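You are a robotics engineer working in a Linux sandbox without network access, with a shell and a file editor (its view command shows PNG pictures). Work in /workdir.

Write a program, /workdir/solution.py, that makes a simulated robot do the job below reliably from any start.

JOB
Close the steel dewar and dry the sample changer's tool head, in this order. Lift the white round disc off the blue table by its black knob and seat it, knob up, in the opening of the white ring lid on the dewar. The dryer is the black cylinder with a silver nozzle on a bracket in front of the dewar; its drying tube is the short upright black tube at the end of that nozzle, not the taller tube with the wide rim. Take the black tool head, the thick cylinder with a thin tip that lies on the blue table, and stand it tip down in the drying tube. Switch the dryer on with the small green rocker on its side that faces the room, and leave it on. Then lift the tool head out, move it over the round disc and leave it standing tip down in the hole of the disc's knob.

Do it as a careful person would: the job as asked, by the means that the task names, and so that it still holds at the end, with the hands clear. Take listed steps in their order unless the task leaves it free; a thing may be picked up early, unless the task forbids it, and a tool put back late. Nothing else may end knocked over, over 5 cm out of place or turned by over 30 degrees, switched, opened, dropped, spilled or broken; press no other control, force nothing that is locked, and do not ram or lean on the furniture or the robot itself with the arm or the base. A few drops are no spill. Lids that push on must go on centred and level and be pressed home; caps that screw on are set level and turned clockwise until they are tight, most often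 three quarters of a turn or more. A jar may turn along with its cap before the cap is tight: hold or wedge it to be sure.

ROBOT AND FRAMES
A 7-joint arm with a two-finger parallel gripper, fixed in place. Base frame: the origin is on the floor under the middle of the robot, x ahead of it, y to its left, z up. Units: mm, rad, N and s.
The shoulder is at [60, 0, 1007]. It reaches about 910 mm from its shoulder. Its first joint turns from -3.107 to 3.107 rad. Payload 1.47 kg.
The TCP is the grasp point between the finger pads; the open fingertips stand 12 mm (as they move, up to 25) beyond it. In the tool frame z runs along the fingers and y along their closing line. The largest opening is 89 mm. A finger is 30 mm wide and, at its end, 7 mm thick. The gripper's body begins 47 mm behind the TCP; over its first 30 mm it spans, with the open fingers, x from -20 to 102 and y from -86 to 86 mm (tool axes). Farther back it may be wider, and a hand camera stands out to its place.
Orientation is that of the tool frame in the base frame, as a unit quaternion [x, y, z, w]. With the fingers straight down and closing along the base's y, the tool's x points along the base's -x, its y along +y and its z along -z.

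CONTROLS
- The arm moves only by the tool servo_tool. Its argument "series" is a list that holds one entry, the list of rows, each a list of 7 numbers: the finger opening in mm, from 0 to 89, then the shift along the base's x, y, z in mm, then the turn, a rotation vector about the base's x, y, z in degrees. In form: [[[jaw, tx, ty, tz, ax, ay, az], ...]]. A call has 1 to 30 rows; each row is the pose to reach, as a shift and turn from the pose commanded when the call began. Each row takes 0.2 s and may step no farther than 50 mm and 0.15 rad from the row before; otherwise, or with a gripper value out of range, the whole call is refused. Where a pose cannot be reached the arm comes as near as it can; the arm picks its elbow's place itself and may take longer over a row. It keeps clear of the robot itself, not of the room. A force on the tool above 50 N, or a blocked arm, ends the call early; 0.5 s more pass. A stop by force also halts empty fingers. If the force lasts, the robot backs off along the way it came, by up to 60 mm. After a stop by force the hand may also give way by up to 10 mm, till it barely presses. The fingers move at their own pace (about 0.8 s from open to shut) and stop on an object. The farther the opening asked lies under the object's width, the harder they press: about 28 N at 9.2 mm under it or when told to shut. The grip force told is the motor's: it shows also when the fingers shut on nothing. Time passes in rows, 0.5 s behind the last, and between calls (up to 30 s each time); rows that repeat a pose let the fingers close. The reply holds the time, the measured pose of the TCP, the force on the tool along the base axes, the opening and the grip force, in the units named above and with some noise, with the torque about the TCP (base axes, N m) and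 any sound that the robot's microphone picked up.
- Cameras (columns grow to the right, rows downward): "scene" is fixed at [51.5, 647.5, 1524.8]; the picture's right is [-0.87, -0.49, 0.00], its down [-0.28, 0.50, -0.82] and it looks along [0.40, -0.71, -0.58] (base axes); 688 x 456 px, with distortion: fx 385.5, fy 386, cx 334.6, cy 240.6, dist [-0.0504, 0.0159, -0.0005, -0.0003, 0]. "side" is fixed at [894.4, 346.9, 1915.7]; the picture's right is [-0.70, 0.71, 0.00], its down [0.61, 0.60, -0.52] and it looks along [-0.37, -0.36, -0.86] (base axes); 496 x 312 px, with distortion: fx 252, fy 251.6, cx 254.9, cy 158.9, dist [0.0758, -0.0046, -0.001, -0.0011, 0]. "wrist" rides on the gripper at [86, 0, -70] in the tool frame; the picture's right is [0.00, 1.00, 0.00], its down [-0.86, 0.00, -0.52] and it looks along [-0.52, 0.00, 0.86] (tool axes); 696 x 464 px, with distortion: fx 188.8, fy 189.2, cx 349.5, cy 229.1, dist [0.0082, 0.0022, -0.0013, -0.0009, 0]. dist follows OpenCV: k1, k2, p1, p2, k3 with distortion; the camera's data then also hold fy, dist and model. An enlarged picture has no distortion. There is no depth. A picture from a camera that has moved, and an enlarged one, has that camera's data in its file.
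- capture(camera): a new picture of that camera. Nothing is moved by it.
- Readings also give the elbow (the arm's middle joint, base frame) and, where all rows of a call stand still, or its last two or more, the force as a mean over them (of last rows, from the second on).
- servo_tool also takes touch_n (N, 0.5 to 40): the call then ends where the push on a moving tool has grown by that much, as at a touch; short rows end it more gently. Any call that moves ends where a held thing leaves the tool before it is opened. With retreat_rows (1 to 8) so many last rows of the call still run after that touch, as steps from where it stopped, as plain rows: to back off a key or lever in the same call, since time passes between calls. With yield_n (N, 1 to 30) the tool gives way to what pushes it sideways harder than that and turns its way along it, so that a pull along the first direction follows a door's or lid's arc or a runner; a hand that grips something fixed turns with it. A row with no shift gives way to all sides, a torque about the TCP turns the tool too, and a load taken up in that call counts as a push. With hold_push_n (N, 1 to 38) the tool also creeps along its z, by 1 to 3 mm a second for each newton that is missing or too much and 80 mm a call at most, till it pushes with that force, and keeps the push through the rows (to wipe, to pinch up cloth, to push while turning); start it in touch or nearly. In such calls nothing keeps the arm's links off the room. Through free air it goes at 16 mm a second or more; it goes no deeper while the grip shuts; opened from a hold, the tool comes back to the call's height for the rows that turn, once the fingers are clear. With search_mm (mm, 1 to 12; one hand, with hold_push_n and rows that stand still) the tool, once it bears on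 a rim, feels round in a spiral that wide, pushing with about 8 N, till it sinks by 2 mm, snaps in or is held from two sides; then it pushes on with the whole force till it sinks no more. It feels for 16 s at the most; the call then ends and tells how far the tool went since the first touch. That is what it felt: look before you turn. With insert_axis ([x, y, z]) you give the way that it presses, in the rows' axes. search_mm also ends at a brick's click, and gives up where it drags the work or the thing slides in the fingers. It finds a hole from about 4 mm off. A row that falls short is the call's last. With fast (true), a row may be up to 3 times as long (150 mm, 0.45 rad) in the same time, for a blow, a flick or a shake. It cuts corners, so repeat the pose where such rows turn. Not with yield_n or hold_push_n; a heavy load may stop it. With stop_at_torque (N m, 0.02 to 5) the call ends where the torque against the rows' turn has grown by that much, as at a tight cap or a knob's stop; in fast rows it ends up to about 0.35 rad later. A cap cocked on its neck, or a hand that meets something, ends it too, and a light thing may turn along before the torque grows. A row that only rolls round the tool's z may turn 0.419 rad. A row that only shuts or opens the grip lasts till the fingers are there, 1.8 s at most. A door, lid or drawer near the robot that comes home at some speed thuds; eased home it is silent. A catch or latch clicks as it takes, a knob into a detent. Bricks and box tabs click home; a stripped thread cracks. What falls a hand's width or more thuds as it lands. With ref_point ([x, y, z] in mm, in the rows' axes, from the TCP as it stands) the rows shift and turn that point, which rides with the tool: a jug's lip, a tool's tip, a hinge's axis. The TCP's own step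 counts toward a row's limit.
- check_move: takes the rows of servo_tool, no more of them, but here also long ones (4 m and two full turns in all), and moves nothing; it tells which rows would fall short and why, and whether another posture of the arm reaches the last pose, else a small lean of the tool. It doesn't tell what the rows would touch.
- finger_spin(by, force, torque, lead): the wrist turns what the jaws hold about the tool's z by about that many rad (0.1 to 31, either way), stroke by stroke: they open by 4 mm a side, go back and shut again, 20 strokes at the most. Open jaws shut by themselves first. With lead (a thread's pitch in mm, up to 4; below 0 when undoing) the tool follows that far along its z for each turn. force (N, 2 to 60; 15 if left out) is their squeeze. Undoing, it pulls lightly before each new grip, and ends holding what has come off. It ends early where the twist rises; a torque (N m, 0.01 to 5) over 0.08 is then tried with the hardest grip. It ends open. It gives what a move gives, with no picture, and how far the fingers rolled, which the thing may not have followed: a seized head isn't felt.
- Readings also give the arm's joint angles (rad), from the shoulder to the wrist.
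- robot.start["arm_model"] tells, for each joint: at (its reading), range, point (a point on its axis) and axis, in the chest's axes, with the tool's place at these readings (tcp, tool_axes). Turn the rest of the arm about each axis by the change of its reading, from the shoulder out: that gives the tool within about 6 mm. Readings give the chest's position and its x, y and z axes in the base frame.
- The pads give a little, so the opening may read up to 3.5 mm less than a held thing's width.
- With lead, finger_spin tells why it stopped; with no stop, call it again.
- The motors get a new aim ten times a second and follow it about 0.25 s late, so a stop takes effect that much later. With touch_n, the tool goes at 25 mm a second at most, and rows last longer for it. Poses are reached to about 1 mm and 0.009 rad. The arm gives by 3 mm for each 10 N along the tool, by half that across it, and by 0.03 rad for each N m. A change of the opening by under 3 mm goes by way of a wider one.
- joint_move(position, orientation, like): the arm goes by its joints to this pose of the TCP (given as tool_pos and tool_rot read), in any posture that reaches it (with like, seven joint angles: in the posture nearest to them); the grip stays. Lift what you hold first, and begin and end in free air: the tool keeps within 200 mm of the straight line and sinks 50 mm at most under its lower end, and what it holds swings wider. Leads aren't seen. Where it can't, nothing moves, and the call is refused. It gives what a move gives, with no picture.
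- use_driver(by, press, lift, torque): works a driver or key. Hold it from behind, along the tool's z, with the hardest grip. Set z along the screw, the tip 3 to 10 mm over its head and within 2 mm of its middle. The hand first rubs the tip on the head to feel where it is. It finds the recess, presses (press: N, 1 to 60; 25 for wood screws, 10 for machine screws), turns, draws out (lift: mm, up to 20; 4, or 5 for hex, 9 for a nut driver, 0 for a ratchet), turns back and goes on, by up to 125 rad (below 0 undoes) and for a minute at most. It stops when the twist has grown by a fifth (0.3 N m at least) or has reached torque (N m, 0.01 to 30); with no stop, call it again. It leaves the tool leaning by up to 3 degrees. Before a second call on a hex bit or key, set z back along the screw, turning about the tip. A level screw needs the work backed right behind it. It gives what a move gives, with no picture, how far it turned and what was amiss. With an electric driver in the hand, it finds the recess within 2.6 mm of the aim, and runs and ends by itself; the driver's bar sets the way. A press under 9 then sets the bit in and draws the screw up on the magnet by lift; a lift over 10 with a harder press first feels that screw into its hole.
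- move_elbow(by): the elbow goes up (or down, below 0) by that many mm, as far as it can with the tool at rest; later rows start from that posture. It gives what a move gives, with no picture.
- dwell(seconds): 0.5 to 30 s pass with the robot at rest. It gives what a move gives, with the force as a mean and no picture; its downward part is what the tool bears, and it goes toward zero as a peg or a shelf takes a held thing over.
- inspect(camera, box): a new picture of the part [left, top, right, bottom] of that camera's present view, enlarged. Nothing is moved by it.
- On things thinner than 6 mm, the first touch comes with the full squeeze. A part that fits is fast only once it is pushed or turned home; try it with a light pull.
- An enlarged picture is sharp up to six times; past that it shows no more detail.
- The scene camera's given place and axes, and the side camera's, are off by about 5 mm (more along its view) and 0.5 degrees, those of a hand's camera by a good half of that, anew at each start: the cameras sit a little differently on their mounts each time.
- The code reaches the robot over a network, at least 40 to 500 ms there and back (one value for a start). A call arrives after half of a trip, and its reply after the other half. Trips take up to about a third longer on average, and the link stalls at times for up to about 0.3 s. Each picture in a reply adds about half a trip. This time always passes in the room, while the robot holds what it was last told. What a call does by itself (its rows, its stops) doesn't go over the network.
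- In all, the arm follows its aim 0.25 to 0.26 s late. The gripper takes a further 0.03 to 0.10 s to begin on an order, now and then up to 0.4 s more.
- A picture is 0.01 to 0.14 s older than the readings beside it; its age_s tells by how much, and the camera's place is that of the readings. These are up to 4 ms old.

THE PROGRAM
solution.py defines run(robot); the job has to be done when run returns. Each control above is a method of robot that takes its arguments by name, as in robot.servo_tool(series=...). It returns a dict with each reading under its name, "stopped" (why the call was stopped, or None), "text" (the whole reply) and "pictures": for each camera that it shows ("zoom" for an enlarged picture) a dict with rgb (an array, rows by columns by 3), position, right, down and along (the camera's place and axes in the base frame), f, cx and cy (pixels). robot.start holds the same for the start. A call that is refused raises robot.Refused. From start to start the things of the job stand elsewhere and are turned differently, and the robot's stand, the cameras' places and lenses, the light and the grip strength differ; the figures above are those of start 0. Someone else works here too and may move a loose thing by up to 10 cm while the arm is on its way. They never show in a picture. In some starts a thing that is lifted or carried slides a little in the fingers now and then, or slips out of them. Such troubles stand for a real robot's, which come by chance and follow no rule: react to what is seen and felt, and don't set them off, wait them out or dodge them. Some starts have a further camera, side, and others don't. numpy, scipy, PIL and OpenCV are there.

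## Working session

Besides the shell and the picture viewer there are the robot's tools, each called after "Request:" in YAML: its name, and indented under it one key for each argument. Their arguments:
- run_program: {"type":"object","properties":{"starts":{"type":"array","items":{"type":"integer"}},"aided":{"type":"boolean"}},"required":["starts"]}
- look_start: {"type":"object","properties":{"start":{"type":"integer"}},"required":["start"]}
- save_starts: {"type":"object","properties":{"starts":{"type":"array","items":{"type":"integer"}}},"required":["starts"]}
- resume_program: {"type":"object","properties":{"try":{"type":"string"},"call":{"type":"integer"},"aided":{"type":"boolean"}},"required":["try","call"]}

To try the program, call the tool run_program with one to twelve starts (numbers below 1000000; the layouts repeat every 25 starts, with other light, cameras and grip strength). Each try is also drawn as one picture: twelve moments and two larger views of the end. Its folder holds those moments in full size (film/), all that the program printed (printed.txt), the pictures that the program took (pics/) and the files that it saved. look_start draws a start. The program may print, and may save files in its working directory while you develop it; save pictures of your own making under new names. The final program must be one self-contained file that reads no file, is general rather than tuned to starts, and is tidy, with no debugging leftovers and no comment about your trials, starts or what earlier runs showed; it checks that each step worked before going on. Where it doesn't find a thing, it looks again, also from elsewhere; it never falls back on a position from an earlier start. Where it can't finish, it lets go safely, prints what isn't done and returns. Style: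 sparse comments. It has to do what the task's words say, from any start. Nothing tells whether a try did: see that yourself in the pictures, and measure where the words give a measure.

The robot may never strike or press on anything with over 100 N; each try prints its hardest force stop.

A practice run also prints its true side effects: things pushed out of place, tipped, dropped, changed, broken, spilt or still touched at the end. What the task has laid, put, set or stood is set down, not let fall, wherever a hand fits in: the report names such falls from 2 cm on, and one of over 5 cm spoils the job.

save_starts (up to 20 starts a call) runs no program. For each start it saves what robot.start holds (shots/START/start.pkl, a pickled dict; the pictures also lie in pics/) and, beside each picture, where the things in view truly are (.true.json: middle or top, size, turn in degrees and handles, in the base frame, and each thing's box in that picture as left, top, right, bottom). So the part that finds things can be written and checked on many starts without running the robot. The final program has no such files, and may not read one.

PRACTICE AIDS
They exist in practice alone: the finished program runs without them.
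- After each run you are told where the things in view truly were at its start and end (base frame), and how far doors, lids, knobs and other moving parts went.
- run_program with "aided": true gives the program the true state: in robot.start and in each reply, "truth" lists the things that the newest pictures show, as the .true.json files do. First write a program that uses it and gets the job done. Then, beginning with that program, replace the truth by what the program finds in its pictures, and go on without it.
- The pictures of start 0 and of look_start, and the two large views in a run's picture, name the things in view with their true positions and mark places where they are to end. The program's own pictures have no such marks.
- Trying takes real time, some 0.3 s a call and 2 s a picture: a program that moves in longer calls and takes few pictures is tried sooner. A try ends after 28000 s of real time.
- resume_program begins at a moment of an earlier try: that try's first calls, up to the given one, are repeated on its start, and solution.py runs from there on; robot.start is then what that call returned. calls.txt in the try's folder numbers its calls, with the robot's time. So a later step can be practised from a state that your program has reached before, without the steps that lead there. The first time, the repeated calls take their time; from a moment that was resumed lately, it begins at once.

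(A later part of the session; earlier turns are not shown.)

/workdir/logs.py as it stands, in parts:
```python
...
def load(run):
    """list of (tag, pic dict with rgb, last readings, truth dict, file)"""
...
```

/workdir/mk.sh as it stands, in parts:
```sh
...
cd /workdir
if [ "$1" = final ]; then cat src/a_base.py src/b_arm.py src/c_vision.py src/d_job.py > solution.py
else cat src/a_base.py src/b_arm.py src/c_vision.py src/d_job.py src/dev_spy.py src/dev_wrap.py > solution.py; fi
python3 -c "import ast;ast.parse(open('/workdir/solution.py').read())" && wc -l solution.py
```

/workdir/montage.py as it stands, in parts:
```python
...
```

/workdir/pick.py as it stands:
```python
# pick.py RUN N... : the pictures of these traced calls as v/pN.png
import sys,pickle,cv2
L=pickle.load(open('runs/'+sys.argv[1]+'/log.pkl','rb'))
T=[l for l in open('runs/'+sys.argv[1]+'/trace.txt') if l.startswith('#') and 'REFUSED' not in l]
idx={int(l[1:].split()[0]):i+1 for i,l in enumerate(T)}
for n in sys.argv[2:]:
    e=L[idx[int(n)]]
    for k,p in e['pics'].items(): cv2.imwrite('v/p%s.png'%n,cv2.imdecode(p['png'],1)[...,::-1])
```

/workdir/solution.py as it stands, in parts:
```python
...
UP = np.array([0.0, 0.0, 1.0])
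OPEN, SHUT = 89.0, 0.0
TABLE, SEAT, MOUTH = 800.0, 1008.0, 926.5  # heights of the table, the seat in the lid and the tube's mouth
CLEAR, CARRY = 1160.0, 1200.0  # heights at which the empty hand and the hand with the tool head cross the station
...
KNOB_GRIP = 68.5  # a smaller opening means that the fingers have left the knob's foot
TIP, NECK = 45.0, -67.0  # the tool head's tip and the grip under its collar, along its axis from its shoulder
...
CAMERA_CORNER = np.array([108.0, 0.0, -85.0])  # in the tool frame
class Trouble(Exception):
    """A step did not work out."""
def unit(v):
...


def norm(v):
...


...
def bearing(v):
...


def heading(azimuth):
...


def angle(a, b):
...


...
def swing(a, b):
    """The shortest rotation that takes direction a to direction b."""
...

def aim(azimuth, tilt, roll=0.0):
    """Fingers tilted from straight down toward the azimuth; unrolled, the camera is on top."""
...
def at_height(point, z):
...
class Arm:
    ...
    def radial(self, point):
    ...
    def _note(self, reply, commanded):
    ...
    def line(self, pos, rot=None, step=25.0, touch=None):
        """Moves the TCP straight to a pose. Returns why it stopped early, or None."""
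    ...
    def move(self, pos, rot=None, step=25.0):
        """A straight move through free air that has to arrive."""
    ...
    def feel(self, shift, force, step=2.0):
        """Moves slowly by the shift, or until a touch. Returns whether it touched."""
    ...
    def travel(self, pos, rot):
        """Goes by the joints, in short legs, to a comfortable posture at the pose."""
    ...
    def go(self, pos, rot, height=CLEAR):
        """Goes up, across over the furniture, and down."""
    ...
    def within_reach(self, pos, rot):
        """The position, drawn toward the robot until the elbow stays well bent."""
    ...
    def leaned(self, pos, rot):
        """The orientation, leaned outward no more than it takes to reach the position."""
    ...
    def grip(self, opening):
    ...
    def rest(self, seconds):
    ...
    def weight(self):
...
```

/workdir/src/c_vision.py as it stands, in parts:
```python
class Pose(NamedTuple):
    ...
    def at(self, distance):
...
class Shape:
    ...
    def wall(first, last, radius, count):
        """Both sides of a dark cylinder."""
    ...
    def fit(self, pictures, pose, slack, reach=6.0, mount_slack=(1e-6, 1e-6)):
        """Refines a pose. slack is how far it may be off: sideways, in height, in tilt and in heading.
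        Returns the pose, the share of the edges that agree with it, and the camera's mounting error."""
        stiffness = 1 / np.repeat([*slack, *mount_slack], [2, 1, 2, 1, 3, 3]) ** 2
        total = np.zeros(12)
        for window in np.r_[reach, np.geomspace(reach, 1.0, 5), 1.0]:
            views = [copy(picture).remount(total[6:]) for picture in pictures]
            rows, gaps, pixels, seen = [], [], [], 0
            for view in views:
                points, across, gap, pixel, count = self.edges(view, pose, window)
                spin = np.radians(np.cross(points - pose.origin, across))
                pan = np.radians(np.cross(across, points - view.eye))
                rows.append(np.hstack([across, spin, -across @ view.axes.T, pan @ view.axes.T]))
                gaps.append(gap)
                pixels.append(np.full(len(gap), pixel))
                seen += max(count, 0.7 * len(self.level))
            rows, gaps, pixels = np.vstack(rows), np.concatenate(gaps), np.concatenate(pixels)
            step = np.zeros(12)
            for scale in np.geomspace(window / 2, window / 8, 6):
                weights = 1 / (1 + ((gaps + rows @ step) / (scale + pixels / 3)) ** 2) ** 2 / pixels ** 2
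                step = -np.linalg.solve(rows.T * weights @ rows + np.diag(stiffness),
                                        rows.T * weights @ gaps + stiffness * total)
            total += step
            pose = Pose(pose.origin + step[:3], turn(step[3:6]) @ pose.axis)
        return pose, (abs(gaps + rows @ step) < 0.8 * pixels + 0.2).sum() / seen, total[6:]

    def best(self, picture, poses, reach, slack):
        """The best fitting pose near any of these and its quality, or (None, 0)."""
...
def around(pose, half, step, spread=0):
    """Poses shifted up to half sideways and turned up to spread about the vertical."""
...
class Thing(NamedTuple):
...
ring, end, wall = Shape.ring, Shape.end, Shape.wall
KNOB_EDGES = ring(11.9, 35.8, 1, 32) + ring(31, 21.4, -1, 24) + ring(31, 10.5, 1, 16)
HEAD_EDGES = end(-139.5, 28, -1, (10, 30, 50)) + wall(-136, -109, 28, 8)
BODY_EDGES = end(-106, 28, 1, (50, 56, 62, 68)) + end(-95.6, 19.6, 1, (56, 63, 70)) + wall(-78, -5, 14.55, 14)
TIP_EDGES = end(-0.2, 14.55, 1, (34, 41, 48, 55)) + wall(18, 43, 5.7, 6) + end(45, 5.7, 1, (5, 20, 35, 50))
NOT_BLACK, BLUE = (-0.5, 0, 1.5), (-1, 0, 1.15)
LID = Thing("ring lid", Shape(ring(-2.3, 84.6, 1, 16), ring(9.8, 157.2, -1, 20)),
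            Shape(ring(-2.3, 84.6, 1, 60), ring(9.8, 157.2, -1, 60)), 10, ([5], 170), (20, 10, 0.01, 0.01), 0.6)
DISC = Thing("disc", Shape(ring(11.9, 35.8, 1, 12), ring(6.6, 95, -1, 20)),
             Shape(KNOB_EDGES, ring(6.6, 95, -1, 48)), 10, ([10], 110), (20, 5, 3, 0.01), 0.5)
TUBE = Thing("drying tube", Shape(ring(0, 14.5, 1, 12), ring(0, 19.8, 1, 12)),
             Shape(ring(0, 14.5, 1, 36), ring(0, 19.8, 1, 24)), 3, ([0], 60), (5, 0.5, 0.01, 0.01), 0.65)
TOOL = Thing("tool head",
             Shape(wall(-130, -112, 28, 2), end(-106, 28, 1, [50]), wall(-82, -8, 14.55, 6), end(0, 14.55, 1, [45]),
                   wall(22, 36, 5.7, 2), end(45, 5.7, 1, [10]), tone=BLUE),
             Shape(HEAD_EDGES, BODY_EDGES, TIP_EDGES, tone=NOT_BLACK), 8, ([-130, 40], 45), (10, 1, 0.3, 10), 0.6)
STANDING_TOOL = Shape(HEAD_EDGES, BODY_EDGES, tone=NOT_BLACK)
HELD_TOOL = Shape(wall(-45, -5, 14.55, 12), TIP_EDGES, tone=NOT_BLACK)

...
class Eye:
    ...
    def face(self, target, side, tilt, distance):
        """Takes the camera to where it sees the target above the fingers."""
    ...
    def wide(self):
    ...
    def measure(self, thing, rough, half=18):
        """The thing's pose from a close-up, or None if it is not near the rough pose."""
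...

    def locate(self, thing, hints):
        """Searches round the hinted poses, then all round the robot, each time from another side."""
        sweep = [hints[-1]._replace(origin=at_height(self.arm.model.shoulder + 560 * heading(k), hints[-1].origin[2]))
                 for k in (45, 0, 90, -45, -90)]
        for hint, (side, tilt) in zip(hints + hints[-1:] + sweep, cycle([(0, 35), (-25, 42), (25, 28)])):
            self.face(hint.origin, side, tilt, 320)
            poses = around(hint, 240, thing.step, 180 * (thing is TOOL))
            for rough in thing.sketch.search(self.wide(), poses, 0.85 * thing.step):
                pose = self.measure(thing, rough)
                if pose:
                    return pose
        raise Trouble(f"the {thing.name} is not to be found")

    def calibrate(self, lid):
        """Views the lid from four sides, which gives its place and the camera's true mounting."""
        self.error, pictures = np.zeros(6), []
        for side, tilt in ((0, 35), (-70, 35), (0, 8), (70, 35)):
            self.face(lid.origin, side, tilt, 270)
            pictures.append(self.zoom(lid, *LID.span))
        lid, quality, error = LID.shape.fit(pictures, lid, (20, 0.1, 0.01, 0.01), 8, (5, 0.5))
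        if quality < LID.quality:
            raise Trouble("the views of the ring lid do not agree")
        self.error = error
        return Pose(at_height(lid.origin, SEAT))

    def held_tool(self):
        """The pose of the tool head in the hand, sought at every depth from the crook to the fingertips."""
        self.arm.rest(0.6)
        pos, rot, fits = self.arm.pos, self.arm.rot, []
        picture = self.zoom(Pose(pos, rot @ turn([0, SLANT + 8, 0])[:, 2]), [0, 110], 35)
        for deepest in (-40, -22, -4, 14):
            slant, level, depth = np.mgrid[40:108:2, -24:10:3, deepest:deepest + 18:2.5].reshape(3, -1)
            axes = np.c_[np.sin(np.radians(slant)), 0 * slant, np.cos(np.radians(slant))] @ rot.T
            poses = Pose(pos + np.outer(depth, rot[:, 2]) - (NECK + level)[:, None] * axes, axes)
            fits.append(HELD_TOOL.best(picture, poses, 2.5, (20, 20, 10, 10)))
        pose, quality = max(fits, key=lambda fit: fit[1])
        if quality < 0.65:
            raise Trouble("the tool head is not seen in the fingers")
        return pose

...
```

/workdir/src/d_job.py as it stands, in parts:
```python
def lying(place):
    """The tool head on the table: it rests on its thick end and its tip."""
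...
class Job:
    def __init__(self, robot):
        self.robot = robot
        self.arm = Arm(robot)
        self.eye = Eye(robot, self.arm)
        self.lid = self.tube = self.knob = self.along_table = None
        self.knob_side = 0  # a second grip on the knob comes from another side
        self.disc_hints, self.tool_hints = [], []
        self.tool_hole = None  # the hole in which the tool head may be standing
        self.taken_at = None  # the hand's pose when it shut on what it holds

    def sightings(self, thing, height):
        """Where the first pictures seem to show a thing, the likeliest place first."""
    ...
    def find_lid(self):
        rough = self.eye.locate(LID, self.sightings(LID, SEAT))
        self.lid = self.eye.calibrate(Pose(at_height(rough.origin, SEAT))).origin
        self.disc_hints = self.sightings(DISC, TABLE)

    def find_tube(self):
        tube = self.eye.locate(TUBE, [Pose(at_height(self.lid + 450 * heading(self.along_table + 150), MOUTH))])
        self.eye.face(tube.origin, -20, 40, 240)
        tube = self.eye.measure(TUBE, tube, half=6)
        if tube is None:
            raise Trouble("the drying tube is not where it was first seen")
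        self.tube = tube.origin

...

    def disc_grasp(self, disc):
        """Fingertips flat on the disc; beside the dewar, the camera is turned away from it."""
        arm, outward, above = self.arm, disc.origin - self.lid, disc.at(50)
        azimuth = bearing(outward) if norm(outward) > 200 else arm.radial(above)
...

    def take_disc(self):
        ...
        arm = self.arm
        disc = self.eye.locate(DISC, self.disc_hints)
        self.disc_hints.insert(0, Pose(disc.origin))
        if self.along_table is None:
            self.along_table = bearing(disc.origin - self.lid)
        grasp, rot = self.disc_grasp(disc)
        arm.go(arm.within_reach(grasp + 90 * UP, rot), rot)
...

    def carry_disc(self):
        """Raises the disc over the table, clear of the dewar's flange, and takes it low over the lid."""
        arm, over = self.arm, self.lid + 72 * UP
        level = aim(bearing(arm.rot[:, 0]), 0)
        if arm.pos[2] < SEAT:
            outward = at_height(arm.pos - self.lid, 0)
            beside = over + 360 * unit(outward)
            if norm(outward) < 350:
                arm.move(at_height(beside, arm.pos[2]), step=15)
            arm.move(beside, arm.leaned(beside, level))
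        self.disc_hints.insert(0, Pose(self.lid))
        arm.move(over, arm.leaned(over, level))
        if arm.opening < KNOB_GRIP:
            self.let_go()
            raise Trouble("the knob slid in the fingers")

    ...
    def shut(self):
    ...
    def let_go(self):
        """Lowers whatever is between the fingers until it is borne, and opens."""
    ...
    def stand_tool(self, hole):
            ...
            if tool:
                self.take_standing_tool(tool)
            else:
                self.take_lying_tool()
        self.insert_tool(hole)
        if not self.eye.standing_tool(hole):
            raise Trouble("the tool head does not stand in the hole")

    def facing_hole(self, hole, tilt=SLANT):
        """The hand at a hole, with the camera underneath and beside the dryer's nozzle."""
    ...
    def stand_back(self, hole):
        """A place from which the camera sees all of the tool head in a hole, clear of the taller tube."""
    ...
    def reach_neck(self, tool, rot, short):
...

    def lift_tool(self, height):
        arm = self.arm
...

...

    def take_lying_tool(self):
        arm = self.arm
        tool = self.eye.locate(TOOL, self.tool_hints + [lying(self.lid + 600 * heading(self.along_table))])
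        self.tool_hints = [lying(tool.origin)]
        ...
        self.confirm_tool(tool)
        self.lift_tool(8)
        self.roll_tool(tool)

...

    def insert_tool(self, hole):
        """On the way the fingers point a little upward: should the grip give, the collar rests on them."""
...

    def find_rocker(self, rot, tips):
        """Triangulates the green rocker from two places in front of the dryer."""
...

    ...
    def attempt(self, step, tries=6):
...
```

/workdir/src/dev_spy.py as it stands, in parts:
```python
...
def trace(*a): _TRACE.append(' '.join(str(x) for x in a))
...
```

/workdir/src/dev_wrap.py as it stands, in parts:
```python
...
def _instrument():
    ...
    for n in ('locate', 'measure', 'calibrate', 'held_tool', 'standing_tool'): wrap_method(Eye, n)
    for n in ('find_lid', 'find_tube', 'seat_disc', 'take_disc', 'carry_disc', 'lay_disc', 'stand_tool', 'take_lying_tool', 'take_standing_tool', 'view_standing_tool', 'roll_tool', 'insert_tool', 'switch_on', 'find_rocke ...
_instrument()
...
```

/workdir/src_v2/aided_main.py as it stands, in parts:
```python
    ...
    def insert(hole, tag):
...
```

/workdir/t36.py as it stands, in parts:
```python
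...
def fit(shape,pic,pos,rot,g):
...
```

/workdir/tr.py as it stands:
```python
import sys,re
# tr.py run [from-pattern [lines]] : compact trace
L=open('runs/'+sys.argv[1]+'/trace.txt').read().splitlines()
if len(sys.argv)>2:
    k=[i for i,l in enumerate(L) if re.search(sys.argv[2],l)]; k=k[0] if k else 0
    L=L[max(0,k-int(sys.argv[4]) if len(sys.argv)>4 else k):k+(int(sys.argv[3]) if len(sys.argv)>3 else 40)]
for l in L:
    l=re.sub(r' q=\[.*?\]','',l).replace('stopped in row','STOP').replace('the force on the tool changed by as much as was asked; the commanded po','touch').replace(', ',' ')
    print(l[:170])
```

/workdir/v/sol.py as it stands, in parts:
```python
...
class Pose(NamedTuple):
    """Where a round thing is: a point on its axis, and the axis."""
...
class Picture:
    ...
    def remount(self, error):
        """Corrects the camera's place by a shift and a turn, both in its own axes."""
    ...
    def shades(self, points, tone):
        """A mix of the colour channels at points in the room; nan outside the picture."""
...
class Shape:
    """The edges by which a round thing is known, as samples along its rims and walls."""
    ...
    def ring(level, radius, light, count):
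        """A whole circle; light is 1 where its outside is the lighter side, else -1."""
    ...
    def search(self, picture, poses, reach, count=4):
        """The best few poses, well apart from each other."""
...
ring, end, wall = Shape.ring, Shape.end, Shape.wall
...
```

```bash
cd /workdir && grep -n "BEST measure\|capture\|inspect" runs/046_start8/trace.txt | sed -n 14,40p | cut -c1-120
```

```text
35:      BEST measure q=0.74 [477.6, 50.1, 800.1] tilt 0.7 az 106
52:#35 capture locate-disc | round disc [473.0, 110.0, 815.0] t180 y-18.0 | tool head [452.0, 322.0, 825.0] t83 y-90.0
53:#36 inspect measure-disc | round disc [473.0, 110.0, 815.0] t180 y-18.0 | tool head [452.0, 322.0, 825.0] t83 y-90.0
54:      BEST measure q=0.17 [294.5, -457.3, 1009.4] tilt 1.5 az -53
55:#37 inspect measure-disc | round disc [473.0, 110.0, 815.0] t180 y-18.0 | tool head [452.0, 322.0, 825.0] t83 y-90.0
56:      BEST measure q=0.00
57:#38 inspect measure-disc | round disc [473.0, 110.0, 815.0] t180 y-18.0 | tool head [452.0, 322.0, 825.0] t83 y-90.0
58:      BEST measure q=0.00
59:#39 inspect measure-disc | round disc [473.0, 110.0, 815.0] t180 y-18.0 | tool head [452.0, 322.0, 825.0] t83 y-90.0
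60:      BEST measure q=0.00
63:#42 capture locate-disc | round disc [473.0, 110.0, 815.0] t180 y-18.0 | tool head [452.0, 322.0, 825.0] t83 y-90.0
64:#43 inspect measure-disc | round disc [473.0, 110.0, 815.0] t180 y-18.0 | tool head [452.0, 322.0, 825.0] t83 y-90.0
65:      BEST measure q=0.35 [472.1, 108.7, 817.7] tilt 4.6 az -165
66:#44 inspect measure-disc | round disc [473.0, 110.0, 815.0] t180 y-18.0 | tool head [452.0, 322.0, 825.0] t83 y-90.0
67:      BEST measure q=0.00
68:#45 inspect measure-disc | round disc [473.0, 110.0, 815.0] t180 y-18.0 | tool head [452.0, 322.0, 825.0] t83 y-90.0
69:      BEST measure q=0.12 [292.5, -78.3, 800.2] tilt 1.0 az -1
70:#46 inspect measure-disc | round disc [473.0, 110.0, 815.0] t180 y-18.0 | tool head [452.0, 322.0, 825.0] t83 y-90.0
71:      BEST measure q=0.00
73:#48 capture locate-disc | round disc [473.0, 110.0, 815.0] t180 y-18.0 | tool head [452.0, 322.0, 825.0] t83 y-90.0
74:#49 inspect measure-disc | round disc [473.0, 110.0, 815.0] t180 y-18.0 | tool head [452.0, 322.0, 825.0] t83 y-90.0
75:      BEST measure q=0.38 [473.3, 108.5, 818.7] tilt 3.8 az -108
76:#50 inspect measure-disc | round disc [473.0, 110.0, 815.0] t180 y-18.0 | tool head [452.0, 322.0, 825.0] t83 y-90.0
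77:      BEST measure q=0.00
78:#51 inspect measure-disc | round disc [473.0, 110.0, 815.0] t180 y-18.0 | tool head [452.0, 322.0, 825.0] t83 y-90.0
79:      BEST measure q=0.00
80:#52 inspect measure-disc | round disc [473.0, 110.0, 815.0] t180 y-18.0 | tool head [452.0, 322.0, 825.0] t83 y-90.0
```

```bash
cd /workdir && python3 pick.py 046_start8 42 43 49 && python3 montage.py v/m.png 3 0.8 v/p42.png v/p43.png v/p49.png; cat > t43.py <<'EOF'
from t36 import *
import re
run='runs/046_start8'
L=pickle.load(open(run+'/log.pkl','rb'))
err=np.array(eval(re.search(r'CAL \[.*?\] (\[.*?\])',open(run+'/trace.txt').read()).group(1)))
P=[]
for n in (43,49):
    p=dict(L[n]['pics']['zoom']); p['rgb']=cv2.imdecode(p['png'],1); P.append(Picture(p).remount(err))
# radial brightness profile on the plane z=830
for pic in P:
  for z in (830,):
    a=np.radians(np.arange(0,360,5)); R=np.arange(6,104,1.0)
    pts=np.array([473,110,z])+R[:,None,None]*np.stack([np.cos(a),np.sin(a),0*a],-1)
    print(np.round(np.nanmedian(pic.shades(pts,(.33,.34,.33)),1)).astype(int).tolist())
for lv in (28.5,29.5,30.5):
  for rh in (10.5,11.5,12.5):
    sh=Shape(ring(lv,95,-1,48),ring(30.5,rh,1,24))
    print(lv,rh,[(np.round(p.origin,1).tolist(),round(q,2)) for p,q,_ in [sh.fit([pic],Pose(np.array([473.,110,800])),(20,5,3,.01),4) for pic in P]])
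EOF
python3 t43.py
```

```text
[14, 25, 28, 29, 61, 135, 137, 159, 163, 163, 163, 163, 163, 163, 163, 163, 163, 163, 163, 163, 163, 163, 163, 164, 164, 163, 163, 163, 163, 163, 163, 163, 163, 163, 163, 163, 163, 163, 163, 163, 163, 163, 163, 163, 163, 162, 163, 162, 162, 162, 162, 162, 162, 162, 162, 162, 162, 162, 162, 162, 162, 162, 162, 162, 162, 162, 162, 162, 162, 162, 162, 162, 162, 162, 162, 162, 162, 161, 161, 162, 161, 161, 161, 161, 161, 161, 162, 159, 138, 85, 38, 37, 38, 39, 40, 41, 42, 43]
[7, 13, 21, 27, 47, 118, 121, 144, 147, 148, 148, 148, 148, 148, 148, 148, 148, 148, 148, 148, 148, 148, 148, 148, 148, 148, 148, 148, 148, 148, 148, 148, 148, 148, 147, 147, 147, 147, 147, 147, 147, 147, 147, 147, 147, 147, 147, 147, 147, 147, 147, 147, 147, 147, 147, 147, 147, 147, 147, 147, 147, 147, 146, 146, 146, 147, 146, 147, 146, 147, 146, 147, 146, 146, 147, 146, 146, 146, 146, 146, 146, 146, 146, 146, 145, 145, 145, 144, 126, 79, 46, 31, 32, 32, 33, 34, 34, 34]
28.5 10.5 [([472.1, 109.2, 801.3], np.float64(0.89)), ([472.8, 108.8, 801.2], np.float64(0.83))]
28.5 11.5 [([472.0, 109.2, 801.4], np.float64(0.67)), ([472.7, 108.8, 801.5], np.float64(0.61))]
28.5 12.5 [([472.0, 109.2, 801.4], np.float64(1.0)), ([472.7, 108.8, 801.5], np.float64(0.94))]
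29.5 10.5 [([472.0, 109.1, 800.4], np.float64(0.92)), ([472.7, 108.8, 800.4], np.float64(0.89))]
29.5 11.5 [([472.0, 109.2, 800.4], np.float64(0.67)), ([472.7, 108.7, 800.6], np.float64(0.61))]
29.5 12.5 [([472.0, 109.1, 800.7], np.float64(1.0)), ([472.7, 108.7, 800.8], np.float64(0.94))]
30.5 10.5 [([472.0, 109.2, 799.3], np.float64(0.99)), ([472.7, 108.7, 799.6], np.float64(0.93))]
30.5 11.5 [([472.0, 109.2, 799.4], np.float64(0.67)), ([472.7, 108.8, 799.5], np.float64(0.61))]
30.5 12.5 [([471.9, 109.1, 799.9], np.float64(1.0)), ([472.7, 108.6, 800.0], np.float64(0.94))]
```

View /workdir/v/m.png

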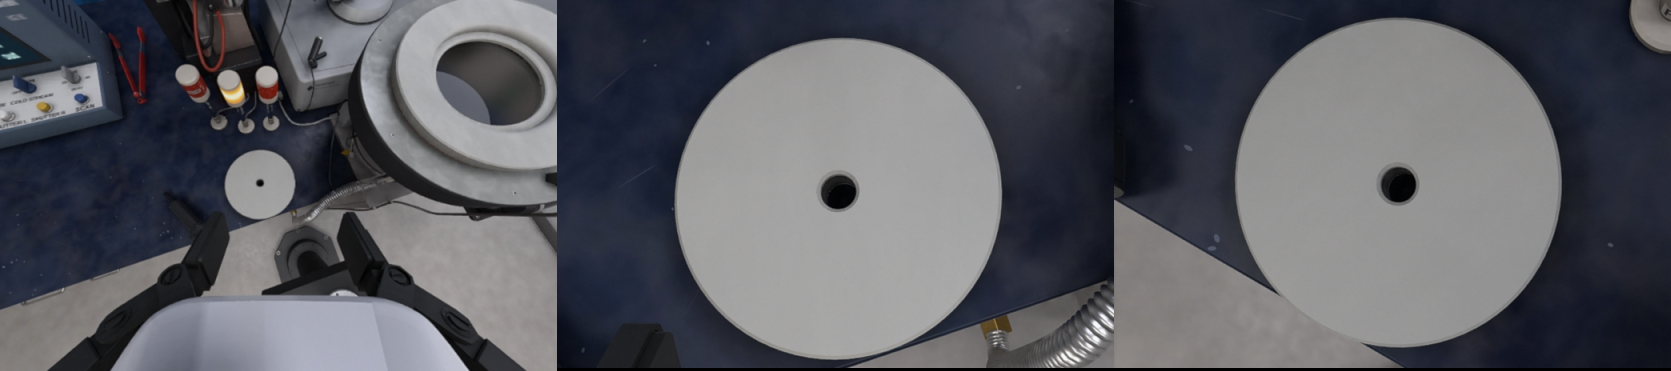

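```bash
cd /workdir && mkdir -p src_v4 && cp src/[a-d]_*.py src_v4/ && python3 - <<'EOF'
def sub(s,a,b):
    assert s.count(a)==1,(s.count(a),a)
    return s.replace(a,b)
def between(s,a,b,new):
    i=s.index(a); j=s.index(b,i); return s[:i]+new+s[j:]
s=open('src/c_vision.py').read()
s=sub(s,'''KNOB_EDGES = ring(11.9, 35.8, 1, 32) + ring(31, 21.4, -1, 24) + ring(31, 10.5, 1, 16)
''','')
s=sub(s,'''             Shape(KNOB_EDGES, ring(6.6, 95, -1, 48)), 10, ([10], 110), (20, 5, 3, 0.01), 0.5)
''','''             Shape(ring(11.9, 35.8, 1, 32), ring(31, 21.4, -1, 24), ring(31, 10.5, 1, 16), ring(6.6, 95, -1, 48)),
             10, ([10], 110), (20, 5, 3, 0.01), 0.5)
UPTURNED_DISC = Thing("upturned disc", Shape(ring(30, 95, -1, 24)),
                      Shape(ring(30, 95, -1, 48), ring(30, 10.5, 1, 24)), 10, ([30], 110), (20, 3, 3, 0.01), 0.7)
''')
s=sub(s,"HELD_TOOL = Shape(wall(-45, -5, 14.55, 12), TIP_EDGES, tone=NOT_BLACK)","HELD_TOOL = Shape(wall(-45, -5, 14.55, 12), wall(4, 12, 5.4, 3), TIP_EDGES, tone=NOT_BLACK)")
s=between(s,"    def locate(self, thing, hints):","    def calibrate(",'''    def locate(self, hints, *things):
        """Searches round the hinted poses, then all round the robot, each time from another side.
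        Returns the first of the things that it finds, and its pose."""
        sweep = [hints[-1]._replace(origin=at_height(self.arm.model.shoulder + 560 * heading(k), hints[-1].origin[2]))
                 for k in (45, 0, 90, -45, -90)]
        for hint, (side, tilt) in zip(hints + hints[-1:] + sweep, cycle([(0, 35), (-25, 42), (25, 28)])):
            self.face(hint.origin, side, tilt, 320)
            picture = self.wide()
            for thing in things:
                poses = around(hint, 240, thing.step, 180 * (thing is TOOL))
                for rough in thing.sketch.search(picture, poses, 0.85 * thing.step):
                    pose = self.measure(thing, rough)
                    if pose:
                        return thing, pose
        raise Trouble(f"the {things[0].name} is not to be found")

''')
s=between(s,"        for deepest in (-40, -22, -4, 14):","        return pose\n\n    def standing_tool",'''        for deepest in (-40, -22, -4, 14):
            slant, level, side, depth = np.mgrid[40:104:3, -24:10:4, -4:5:4, deepest:deepest + 18:3].reshape(4, -1)
            axes = np.c_[np.sin(np.radians(slant)), 0 * slant, np.cos(np.radians(slant))] @ rot.T
            poses = Pose(pos + np.c_[0 * side, side, depth] @ rot.T - (NECK + level)[:, None] * axes, axes)
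            fits.append(HELD_TOOL.best(picture, poses, 2.5, (20, 20, 10, 10)))
        pose, quality = max(fits, key=lambda fit: fit[1])
        if quality < 0.7:
            raise Trouble("the tool head is not seen in the fingers")
''')
open('src/c_vision.py','w').write(s)

s=open('src/d_job.py').read()
s=sub(s,"rough = self.eye.locate(LID, self.sightings(LID, SEAT))","_, rough = self.eye.locate(self.sightings(LID, SEAT), LID)")
s=sub(s,"tube = self.eye.locate(TUBE, [Pose(at_height(self.lid + 450 * heading(self.along_table + 150), MOUTH))])","_, tube = self.eye.locate([Pose(at_height(self.lid + 450 * heading(self.along_table + 150), MOUTH))], TUBE)")
s=sub(s,"tool = self.eye.locate(TOOL, self.tool_hints + [lying(self.lid + 600 * heading(self.along_table))])","_, tool = self.eye.locate(self.tool_hints + [lying(self.lid + 600 * heading(self.along_table))], TOOL)")
s=sub(s,'''        disc = self.eye.locate(DISC, self.disc_hints)
        self.disc_hints.insert(0, Pose(disc.origin))
        if self.along_table is None:
            self.along_table = bearing(disc.origin - self.lid)
''','''        disc = self.find_disc()
''')
s=sub(s,'''    def disc_grasp(self, disc):''','''    def find_disc(self):
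        while True:
            thing, disc = self.eye.locate(self.disc_hints, DISC, UPTURNED_DISC)
            self.disc_hints.insert(0, Pose(disc.origin))
            if self.along_table is None:
                self.along_table = bearing(disc.origin - self.lid)
            if thing is DISC:
                return disc
            self.turn_disc_over(disc.origin)

    def toward_rim(self, centre):
        """The azimuth in which the hand gets at the rim of a disc on the table without folding the arm too far."""
        distance = norm((centre - self.arm.model.shoulder)[:2])
        return self.arm.radial(centre) - np.interp(distance, [380, 480], [50, 27])

    def turn_disc_over(self, centre):
        """Pinches the rim of the upturned disc, rolls it over above the table and lays it down like a page."""
        arm, azimuth = self.arm, self.toward_rim(centre)
        beside = at_height(centre, TABLE + 40) - 120 * heading(azimuth)
        arm.go(beside + 90 * UP, aim(azimuth, 52, 90))
        arm.grip(44)
        arm.line(beside, step=8, touch=3)
        arm.feel(41 * heading(azimuth), 4, step=4)
        self.shut()
        arm.move(at_height(arm.pos, TABLE + 170), step=10)
        if not 3 < arm.opening < 12:
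            raise Trouble("the fingers missed the rim of the upturned disc")
        centre = at_height(self.lid + 390 * heading(self.along_table), TABLE)
        azimuth = self.toward_rim(centre)
        over = centre - 43 * heading(azimuth)
        for roll in (90, 0, -90):
            arm.travel(over + 170 * UP, aim(azimuth, 52, roll))
        arm.line(over + 100 * UP, step=6, touch=1.5)
        arm.grip(44)
        arm.line(over - 40 * heading(azimuth) + 42 * UP, step=6, touch=6)
        arm.move(arm.pos - 45 * heading(azimuth), step=8)
        arm.move(arm.pos - 60 * arm.rot[:, 2] + 60 * UP)
        arm.grip(OPEN)
        self.disc_hints.insert(0, Pose(centre))

    def disc_grasp(self, disc):''')
s=between(s,"    def carry_disc(self):","        if arm.opening < KNOB_GRIP:\n            self.let_go()\n            raise Trouble(\"the knob slid in",'''    def carry_disc(self):
        """Raises the disc over the table, clear of the dewar, and takes it low over the flange and the lid."""
        arm, level = self.arm, aim(bearing(self.arm.rot[:, 0]), 0)
        way = [self.lid + 48 * UP]
        if arm.pos[2] < SEAT:
            outward = unit(at_height(arm.pos - self.lid, 0))
            way = [self.lid + 345 * outward + 24 * UP, way[0] + 262 * outward, way[0]]
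            if (arm.pos - self.lid) @ outward < 340:
                way.insert(0, at_height(way[0], arm.pos[2]))
        self.disc_hints.insert(0, Pose(self.lid))
        for place in way:
            arm.move(place, arm.leaned(place, level), step=20)
''')
s=between(s,"    def lift_tool(self, height):","    def take_lying_tool(self):",'''    def lift_tool(self, pos, rot):
        arm = self.arm
        self.shut()
        if not 25 < arm.opening < 33:
            arm.grip(OPEN)
            raise Trouble("the fingers missed the tool head's neck")
        arm.line(pos, rot, step=6)
        if not 25 < arm.opening < 33 or arm.weight() < 1.8:
            self.let_go()
            raise Trouble("the tool head did not come up with the hand")

    def take_standing_tool(self, tool, hole):
        self.reach_neck(tool, swing(-UP, tool.axis) @ self.facing_hole(hole), 0)
        entered, hovering = (self.tool_in_hole(tool, hole, depth) for depth in (12, -10))
        self.lift_tool(*entered)
        self.arm.move(*hovering, step=8)

''')
s=sub(s,"self.take_standing_tool(tool)","self.take_standing_tool(tool, self.tool_hole)")
s=sub(s,"self.lift_tool(8)","self.lift_tool(arm.pos + 8 * UP, rot)")
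s=between(s,"    def insert_tool(self, hole):","    def find_rocker(",'''    def tool_in_hole(self, tool, hole, depth):
        """The hand's pose with the tip this deep in a hole. The deeper it is, the more upright the tool head."""
        arm = self.arm
        slant = angle(tool.axis, arm.rot[:, 2])
        tilt = np.interp(depth, [-10, 12, TIP], np.minimum([91, 87, 40 + slant / 2], slant + np.array([21, 16, 0])))
        rot = self.facing_hole(hole, tilt)
        pos = hole - 8 * UP + rot @ arm.rot.T @ (arm.pos - tool.at(TIP + 8 - depth))
        return at_height(pos, max(pos[2], hole[2] - 19 - (rot @ CAMERA_CORNER)[2])), rot

    def carry_tool(self, hole):
        """On the way the fingers point a little upward: should the grip give, the collar rests on them."""
        arm, beside = self.arm, next(self.view_offsets) * heading(self.arm.radial(hole) + 90)
        for place in (arm.pos + 15 * UP, at_height(arm.pos, CARRY), at_height(hole, CARRY), hole + 165 * UP + beside):
            rot = self.facing_hole(place, 95)
            arm.travel(arm.within_reach(place, rot), rot)

    def insert_tool(self, hole):
        arm = self.arm
        tool = self.eye.held_tool()
        for depth in (-10, 12):
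            arm.line(*self.tool_in_hole(tool, hole, depth), step=8, touch=4)
            tool = self.eye.held_tool()
        if norm(tool.at(TIP - 12) - hole) > 8:
            raise Trouble("the tool head's tip missed the hole")
        pos, rot = self.tool_in_hole(tool, hole, TIP + 6)
        arm.line(pos, rot, step=3, touch=4)
        if arm.pos[2] > pos[2] + 22:
            raise Trouble("the tool head does not go into the hole")

    def release_tool(self, hole):
        """Ducks out from under the tool head's thick end before backing away."""
        arm, rot = self.arm, self.facing_hole(hole)
        self.tool_hole = hole
        arm.grip(OPEN)
        arm.move(at_height(arm.pos - 17 * rot[:, 2], hole[2] - NECK), rot, step=4)
        if arm.weight() > 1.8:
            arm.grip(SHUT)
            raise Trouble("the tool head hangs on the hand")
        arm.move(arm.pos - 60 * rot[:, 2], step=15)
        arm.move(*self.stand_back(hole))

''')
s=sub(s,"        self.insert_tool(hole)\n","        self.carry_tool(hole)\n        self.insert_tool(hole)\n        self.release_tool(hole)\n")
s=sub(s,"        self.disc_hints, self.tool_hints = [], []\n","        self.view_offsets = cycle((0, -30, 25))  # and a second look at the held tool head from another place\n        self.disc_hints, self.tool_hints = [], []\n")
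open('src/d_job.py','w').write(s)

s=open('src/dev_wrap.py').read()
s=sub(s,"'insert_tool',","'insert_tool', 'carry_tool', 'release_tool', 'turn_disc_over',")
open('src/dev_wrap.py','w').write(s)
EOF
cat > src/exp19.py <<'EOF'

def _run(robot):
    job = Job(robot); arm = job.arm; T = robot.truth
    job.find_lid(); lid = job.lid
    rng = np.random.default_rng(int(abs(robot.start['truth'][0]['centre'][0] * 7 + robot.start['truth'][0]['centre'][1])))
    out = unit(at_height(np.array(T['round disc']['centre']) - lid, 0))
    for v in rng.permutation([170, 190, 215, 240, 260])[:4]:
        if not job.attempt(job.take_disc, 3): print('NOT RECOVERED'); return
        level = aim(bearing(arm.rot[:, 0]), 0)
        P = lambda r: at_height(lid + r * out, 27 + np.interp(r, [262, 345], [1029, 1005]))
        try:
            if arm.pos[2] < 1000 and norm((arm.pos - lid)[:2]) < 335: arm.move(at_height(P(345), arm.pos[2]), step=15)
            if arm.pos[2] > 1000: arm.move(at_height(arm.pos, 1070)); arm.move(at_height(P(345), 1070), arm.leaned(P(345), level))
            arm.move(P(345), arm.leaned(P(345), level))
            p, r = arm.commanded
            rs = np.arange(v + 20 * int((340 - v) / 20), v - 61, -20)
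            rows = [[SHUT if x > v else 80, *(P(x) - p), 0, 0, 0] for x in rs]
            arm._note(robot.servo_tool(series=[np.round(rows, 3).tolist()]), (P(rs[-1]), r))
        except Trouble as e: print('early', e)
        arm.grip(OPEN); arm.rest(2); arm.move(arm.pos + 60 * UP, arm.leaned(arm.pos + 60 * UP, arm.rot)); robot.capture(camera='wrist'); robot.capture(camera='scene'); t = T['round disc']; c = np.array(t['centre']) - lid
        port = np.array(T['disc port']['top']) - t['centre']
        print('released at', v, '-> v %.0f u %.0f z %.0f tilt %d' % (c @ out, c @ np.cross(out, UP), t['centre'][2], angle(port, -UP)))
        job.disc_hints.insert(0, Pose(lid))
    print('seated', job.attempt(job.seat_disc, 3))
EOF
sh mk.sh dev; cat src/exp19.py >> solution.py
```

```text
1009 solution.py
```

Request:
run_program:
  starts: [14,19,17]
  aided: true

```text
start 14: the program ran to its end; ended at 179 s after 99 calls; force stops 0; side effects: right lamp tipped; right lamp was pushed out of place; picture: runs/048_start14/film.png
truly, at the start (base frame, mm): round disc middle [244.0, 559.0, 815.0], turned 22.0 degrees; ring lid seat top [528.0, 291.0, 1008.0], turned -45.0 degrees; tool head middle [56.0, 724.0, 825.0], turned -45.0 degrees; drying tube top [628.0, -154.0, 882.0], turned -45.0 degrees; disc port top [244.0, 559.0, 786.0], turned 22.0 degrees; ring lid middle [528.0, 291.0, 1005.0], turned -45.0 degrees
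truly, at the end (base frame, mm): round disc middle [385.0, 562.0, 818.0], turned -74.0 degrees; ring lid seat top [528.0, 291.0, 1008.0], turned -45.0 degrees; tool head middle [56.0, 724.0, 825.0], turned -45.0 degrees; drying tube top [628.0, -154.0, 882.0], turned -45.0 degrees; disc port top [385.0, 558.0, 848.0], turned -74.0 degrees; cream cable tag middle [404.0, 399.0, 834.0], turned to -0.0 degrees (shut -70.0, open 70.0); yellow cable tag middle [409.0, 413.0, 825.0], turned to 0.0 degrees (shut -70.0, open 70.0); spot lamp lead middle [487.0, 565.0, 882.0]; x-ray lamp middle [363.0, 717.0, 885.0], turned -45.0 degrees; small spot lamp middle [537.0, 588.0, 943.0], turned -34.0 degrees; right shutter lamp middle [432.0, 708.0, 879.0], turned -57.0 degrees; left shutter lamp middle [336.0, 798.0, 885.0], turned -45.0 degrees; lamp lead middle [457.0, 691.0, 810.0]; ring lid middle [528.0, 291.0, 1005.0], turned -45.0 degrees; lamp lead middle [425.0, 729.0, 809.0]; right mirror knob middle [565.0, 701.0, 1033.0], turned to 40.0 degrees (shut -150.0, open 150.0)
truly, parts that move: dryer switch turns from 12 (shut) to -12 (open) degrees: 12 at the start, 12 to 12 on the way, 12 at the end; right mirror knob turns from -150 (shut) to 150 (open) degrees: 40 at the start, 40 to 40 on the way, 40 at the end; cream cable tag turns from -70 (shut) to 70 (open) degrees: -0 at the start, -0 to -0 on the way, -0 at the end; yellow cable tag turns from -70 (shut) to 70 (open) degrees: 0 at the start, 0 to 0 on the way, 0 at the end; left mirror knob turns from -150 (shut) to 150 (open) degrees: 0 at the start, 0 to 0 on the way, 0 at the end; goniometer turntable turns from -16 (shut) to 16 (open) degrees: 0 at the start, 0 to 0 on the way, 0 at the end
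released at 260 -> v 291 u 99 z 818 tilt 172
take disc: the fingers missed the rim of the upturned disc
take disc: the fingers missed the rim of the upturned disc
take disc: the fingers missed the rim of the upturned disc
NOT RECOVERED

start 19: the program ran to its end; ended at 159 s after 98 calls; force stops 0; side effects: none; picture: runs/048_start19/film.png
truly, at the start (base frame, mm): round disc middle [451.0, 119.0, 815.0], turned 174.0 degrees; ring lid seat top [429.0, -268.0, 1008.0], turned -90.0 degrees; tool head middle [402.0, 372.0, 825.0], turned -90.0 degrees; drying tube top [185.0, -654.0, 882.0], turned -90.0 degrees; dryer switch middle [147.0, -498.0, 863.0], turned to 12.0 degrees (shut 12.0, open -12.0); disc port top [451.0, 119.0, 786.0], turned 174.0 degrees; ring lid middle [429.0, -268.0, 1005.0], turned -90.0 degrees; green sample puck middle [495.0, -228.0, 862.0], turned -90.0 degrees; blue sample puck middle [465.0, -334.0, 862.0], turned -90.0 degrees; yellow cable tag middle [431.0, -98.0, 825.0], turned to 0.0 degrees (shut -70.0, open 70.0); small spot lamp middle [648.0, -66.0, 943.0], turned -90.0 degrees
truly, at the end (base frame, mm): round disc middle [504.0, 191.0, 815.0], turned 162.0 degrees; ring lid seat top [429.0, -268.0, 1008.0], turned -90.0 degrees; tool head middle [402.0, 372.0, 825.0], turned -90.0 degrees; drying tube top [185.0, -654.0, 882.0], turned -90.0 degrees; disc port top [504.0, 191.0, 845.0], turned 162.0 degrees; x-ray lamp middle [614.0, 150.0, 885.0], turned -90.0 degrees; right shutter lamp middle [599.0, 74.0, 885.0], turned -90.0 degrees; left shutter lamp middle [652.0, 227.0, 885.0], turned -90.0 degrees; spot lamp lead middle [599.0, -41.0, 883.0]; lamp lead middle [666.0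, 115.0, 809.0]; left mirror knob middle [740.0, 212.0, 1039.0], turned to 0.0 degrees (shut -150.0, open 150.0); lamp lead middle [688.0, 169.0, 809.0]; lamp lead middle [661.0, 63.0, 809.0]; small spot lamp middle [648.0, -66.0, 943.0], turned -90.0 degrees; right mirror knob middle [745.0, -4.0, 1033.0], turned to 40.0 degrees (shut -150.0, open 150.0)
truly, parts that move: dryer switch turns from 12 (shut) to -12 (open) degrees: 12 at the start, 12 to 12 on the way, 12 at the end; yellow cable tag turns from -70 (shut) to 70 (open) degrees: 0 at the start, 0 to 0 on the way, 0 at the end; right mirror knob turns from -150 (shut) to 150 (open) degrees: 40 at the start, 40 to 40 on the way, 40 at the end; left mirror knob turns from -150 (shut) to 150 (open) degrees: 0 at the start, 0 to 0 on the way, 0 at the end; cream cable tag turns from -70 (shut) to 70 (open) degrees: -0 at the start, -0 to -0 on the way, -0 at the end; goniometer turntable turns from -16 (shut) to 16 (open) degrees: 0 at the start, 0 to 0 on the way, 0 at the end
released at 170 -> v 462 u 49 z 815 tilt 180
take disc: the fingers missed the rim of the upturned disc
take disc: the fingers missed the rim of the upturned disc
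take disc: the fingers missed the rim of the upturned disc
NOT RECOVERED

start 17: the program ran to its end; ended at 589 s after 569 calls; force stops 0; side effects: disc on the floor; disc was dropped, not set down; picture: runs/048_start17/film.png
truly, at the start (base frame, mm): round disc middle [641.0, 151.0, 815.0], turned -13.0 degrees; ring lid seat top [629.0, -168.0, 1008.0], turned -90.0 degrees; tool head middle [602.0, 472.0, 825.0], turned -90.0 degrees; drying tube top [385.0, -554.0, 882.0], turned -90.0 degrees; disc port top [641.0, 151.0, 786.0], turned -13.0 degrees; ring lid middle [629.0, -168.0, 1005.0], turned -90.0 degrees
truly, at the end (base frame, mm): round disc middle [-238.0, 544.0, 15.0], turned -94.0 degrees; ring lid seat top [629.0, -168.0, 1008.0], turned -90.0 degrees; tool head middle [602.0, 472.0, 825.0], turned -90.0 degrees; drying tube top [385.0, -554.0, 882.0], turned -90.0 degrees; dryer switch middle [347.0, -398.0, 863.0], turned to 12.0 degrees (shut 12.0, open -12.0); disc port top [-238.0, 544.0, 45.0], turned -94.0 degrees
truly, parts that move: cream cable tag turns from -70 (shut) to 70 (open) degrees: -0 at the start, -0 to -0 on the way, -0 at the end; yellow cable tag turns from -70 (shut) to 70 (open) degrees: 0 at the start, 0 to 0 on the way, 0 at the end; dryer switch turns from 12 (shut) to -12 (open) degrees: 12 at the start, 12 to 12 on the way, 12 at the end; right mirror knob turns from -150 (shut) to 150 (open) degrees: 40 at the start, 40 to 40 on the way, 40 at the end; left mirror knob turns from -150 (shut) to 150 (open) degrees: 0 at the start, 0 to 0 on the way, 0 at the end; goniometer turntable turns from -16 (shut) to 16 (open) degrees: 0 at the start, 0 to 0 on the way, 0 at the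 end
released at 240 -> v 403 u 17 z 815 tilt 180
released at 215 -> v 678 u -893 z 15 tilt 180
take disc: the disc is not to be found
take disc: the disc is not to be found
take disc: the disc is not to be found
NOT RECOVERED
```

```bash
cd /workdir && python3 tr.py 048_start19 '>> turn_disc_over' 14 3;  python3 tr.py 048_start17 '>> turn_disc_over' 30 3; python3 tr.py 048_start14 '>> turn_disc_over' 12 3
```

```text
      BEST measure q=0.00
#52 inspect measure-disc | round disc [504.0 191.0 815.0] t180 y162.0 | tool head [402.0 372.0 825.0] t83 y-90.0
      BEST measure q=0.99 [502.8 191.5 799.8] tilt 0.0 az 81
>> turn_disc_over
#53 joint t=80 p=[382.8 199.2 1160.1] F=[-1.8 0.0 0.3] o=88.7  
#54 servo t=83 p=[383.6 200.2 930.1] F=[-0.1 -1.0 -0.6] o=88.7  
#55 servo t=84 p=[383.5 200.1 930.1] F=[-0.8 0.5 0.8] o=44.3  
#56 servo t=86 p=[383.1 199.0 913.3] F=[0.5 -0.1 0.2] o=44.3  ["out of reach approached as far as the arm can: row 3 (row 3: the arm would meet the robot's body; short by
#57 servo t=88 p=[423.2 196.7 913.5] F=[0.1 -0.5 -0.7] o=44.3  
#58 servo t=90 p=[423.5 196.6 913.4] F=[0.0 -1.0 0.8] o=0.0  
#59 servo t=92 p=[422.5 197.3 969.8] F=[0.7 -0.7 0.3] o=0.0  
>> recover
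#60 dwell t=93 p=[422.5 197.0 969.4] F=[-0.6 0.1 0.4] o=0.0  
#61 servo t=95 p=[422.5 197.0 969.4] F=[0.0 0.9 0.5] o=88.9  
#62 servo t=97 p=[383.2 198.9 1000.1] F=[-0.4 0.3 -0.7] o=88.9  
>> take_disc
>> locate
      BEST measure q=0.00
#52 inspect measure-disc | round disc [661.0 234.0 815.0] t180 y-7.0 | tool head [602.0 472.0 825.0] t83 y-90.0
      BEST measure q=1.00 [659.8 234.1 799.9] tilt 0.3 az 6
>> turn_disc_over
#53 joint t=84 p=[540.8 246.0 1160.3] F=[0.5 0.3 0.3] o=88.6  
#54 servo t=87 p=[540.5 246.3 929.8] F=[-0.4 0.0 0.4] o=88.6  
#55 servo t=89 p=[540.6 246.6 930.3] F=[0.5 -0.3 -1.2] o=44.2  
#56 servo t=93 p=[540.2 246.2 839.5] F=[-0.3 -0.3 -0.5] o=44.2  
#57 servo t=96 p=[580.6 242.4 840.0] F=[0.2 -0.1 0.7] o=44.2  
#58 servo t=97 p=[581.4 242.9 844.5] F=[-2.8 -0.5 6.0] o=22.8  
#59 servo t=101 p=[581.2 243.0 969.2] F=[0.7 0.4 -2.5] o=8.0  
#60 joint_move REFUSED it found no way there; nothing moved
#61 servo t=109 p=[567.5 269.6 1036.1] F=[0.1 0.3 -2.9] o=8.0  
#62 servo t=115 p=[559.4 274.2 1073.3] F=[0.1 0.1 -2.2] o=8.0  
#63 servo t=122 p=[559.9 266.7 1083.2] F=[-0.2 -1.0 -2.4] o=8.0  
#64 servo t=129 p=[569.5 255.5 1064.7] F=[0.5 -0.6 -3.0] o=8.0  
#65 servo t=136 p=[582.5 242.4 1027.3] F=[0.0 0.6 -2.7] o=8.0  
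#66 servo t=142 p=[596.7 229.9 982.0] F=[-0.1 -0.2 -2.6] o=8.0  
#67 servo t=145 p=[600.8 226.0 968.4] F=[0.1 0.2 -2.4] o=8.0  
#68 joint_move REFUSED it found no way there; nothing moved
#69 servo t=152 p=[600.2 225.8 967.1] F=[0.6 0.6 -2.5] o=8.0  
#70 servo t=159 p=[600.1 225.8 967.4] F=[-0.7 -0.1 -2.2] o=8.0  
#71 servo t=166 p=[601.0 226.8 969.4] F=[-0.2 0.8 -2.8] o=8.0  
#72 servo t=168 p=[601.8 226.5 970.6] F=[0.6 0.2 -1.8] o=8.0  
#73 joint t=172 p=[600.6 226.0 969.8] F=[0.4 -0.9 -3.1] o=8.0  
#74 servo t=174 p=[601.1 226.5 920.4] F=[0.0 0.4 -2.7] o=8.0 STOP 10: touch 
#75 servo t=176 p=[601.1 226.8 921.4] F=[-0.3 -0.1 -1.9] o=43.9  
#76 servo t=180 p=[560.8 231.5 843.1] F=[-0.1 -0.1 -1.0] o=43.9  
#77 servo t=182 p=[515.9 236.8 844.8] F=[-0.2 0.4 -0.7] o=43.5  
#78 servo t=184 p=[468.0 241.6 941.5] F=[-0.6 0.2 -0.2] o=43.5  
#79 servo t=185 p=[468.5 241.7 941.7] F=[0.3 0.1 -1.0] o=89.0  
>> locate
#80 servo t=188 p=[468.5 242.1 1160.4] F=[0.8 -0.9 0.2] o=89.0  
      BEST measure q=0.00
#53 inspect measure-disc | round disc [385.0 562.0 818.0] t172 y-74.0 | tool head [56.0 724.0 825.0] t83 y-45.0
      BEST measure q=0.86 [384.7 563.3 802.9] tilt 8.0 az -99
>> turn_disc_over
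#54 joint t=86 p=[283.8 497.4 1159.9] F=[0.8 0.9 0.0] o=88.8  
#55 servo t=89 p=[284.4 499.2 929.8] F=[0.1 -0.3 0.6] o=88.8  
#56 servo t=90 p=[284.5 499.1 930.5] F=[0.3 0.1 0.2] o=43.9  
#57 servo t=93 p=[283.9 497.8 873.7] F=[-0.3 0.0 -0.4] o=43.9  ["out of reach approached as far as the arm can: row 8 (row 8: the arm would meet the robot's body; short b
#58 servo t=96 p=[317.8 520.0 873.6] F=[0.1 0.6 -0.1] o=43.9  
#59 servo t=98 p=[317.9 519.6 873.6] F=[0.3 0.6 0.0] o=0.0  
#60 servo t=101 p=[317.7 519.3 969.7] F=[0.7 0.7 -0.4] o=0.0  
>> recover
#61 dwell t=102 p=[317.6 519.5 970.1] F=[0.4 1.3 0.3] o=0.0  
#62 servo t=104 p=[317.6 519.5 970.1] F=[0.0 -1.0 -0.2] o=88.8  
#63 servo t=106 p=[284.9 498.0 1001.6] F=[0.1 0.4 -0.7] o=88.8  
```

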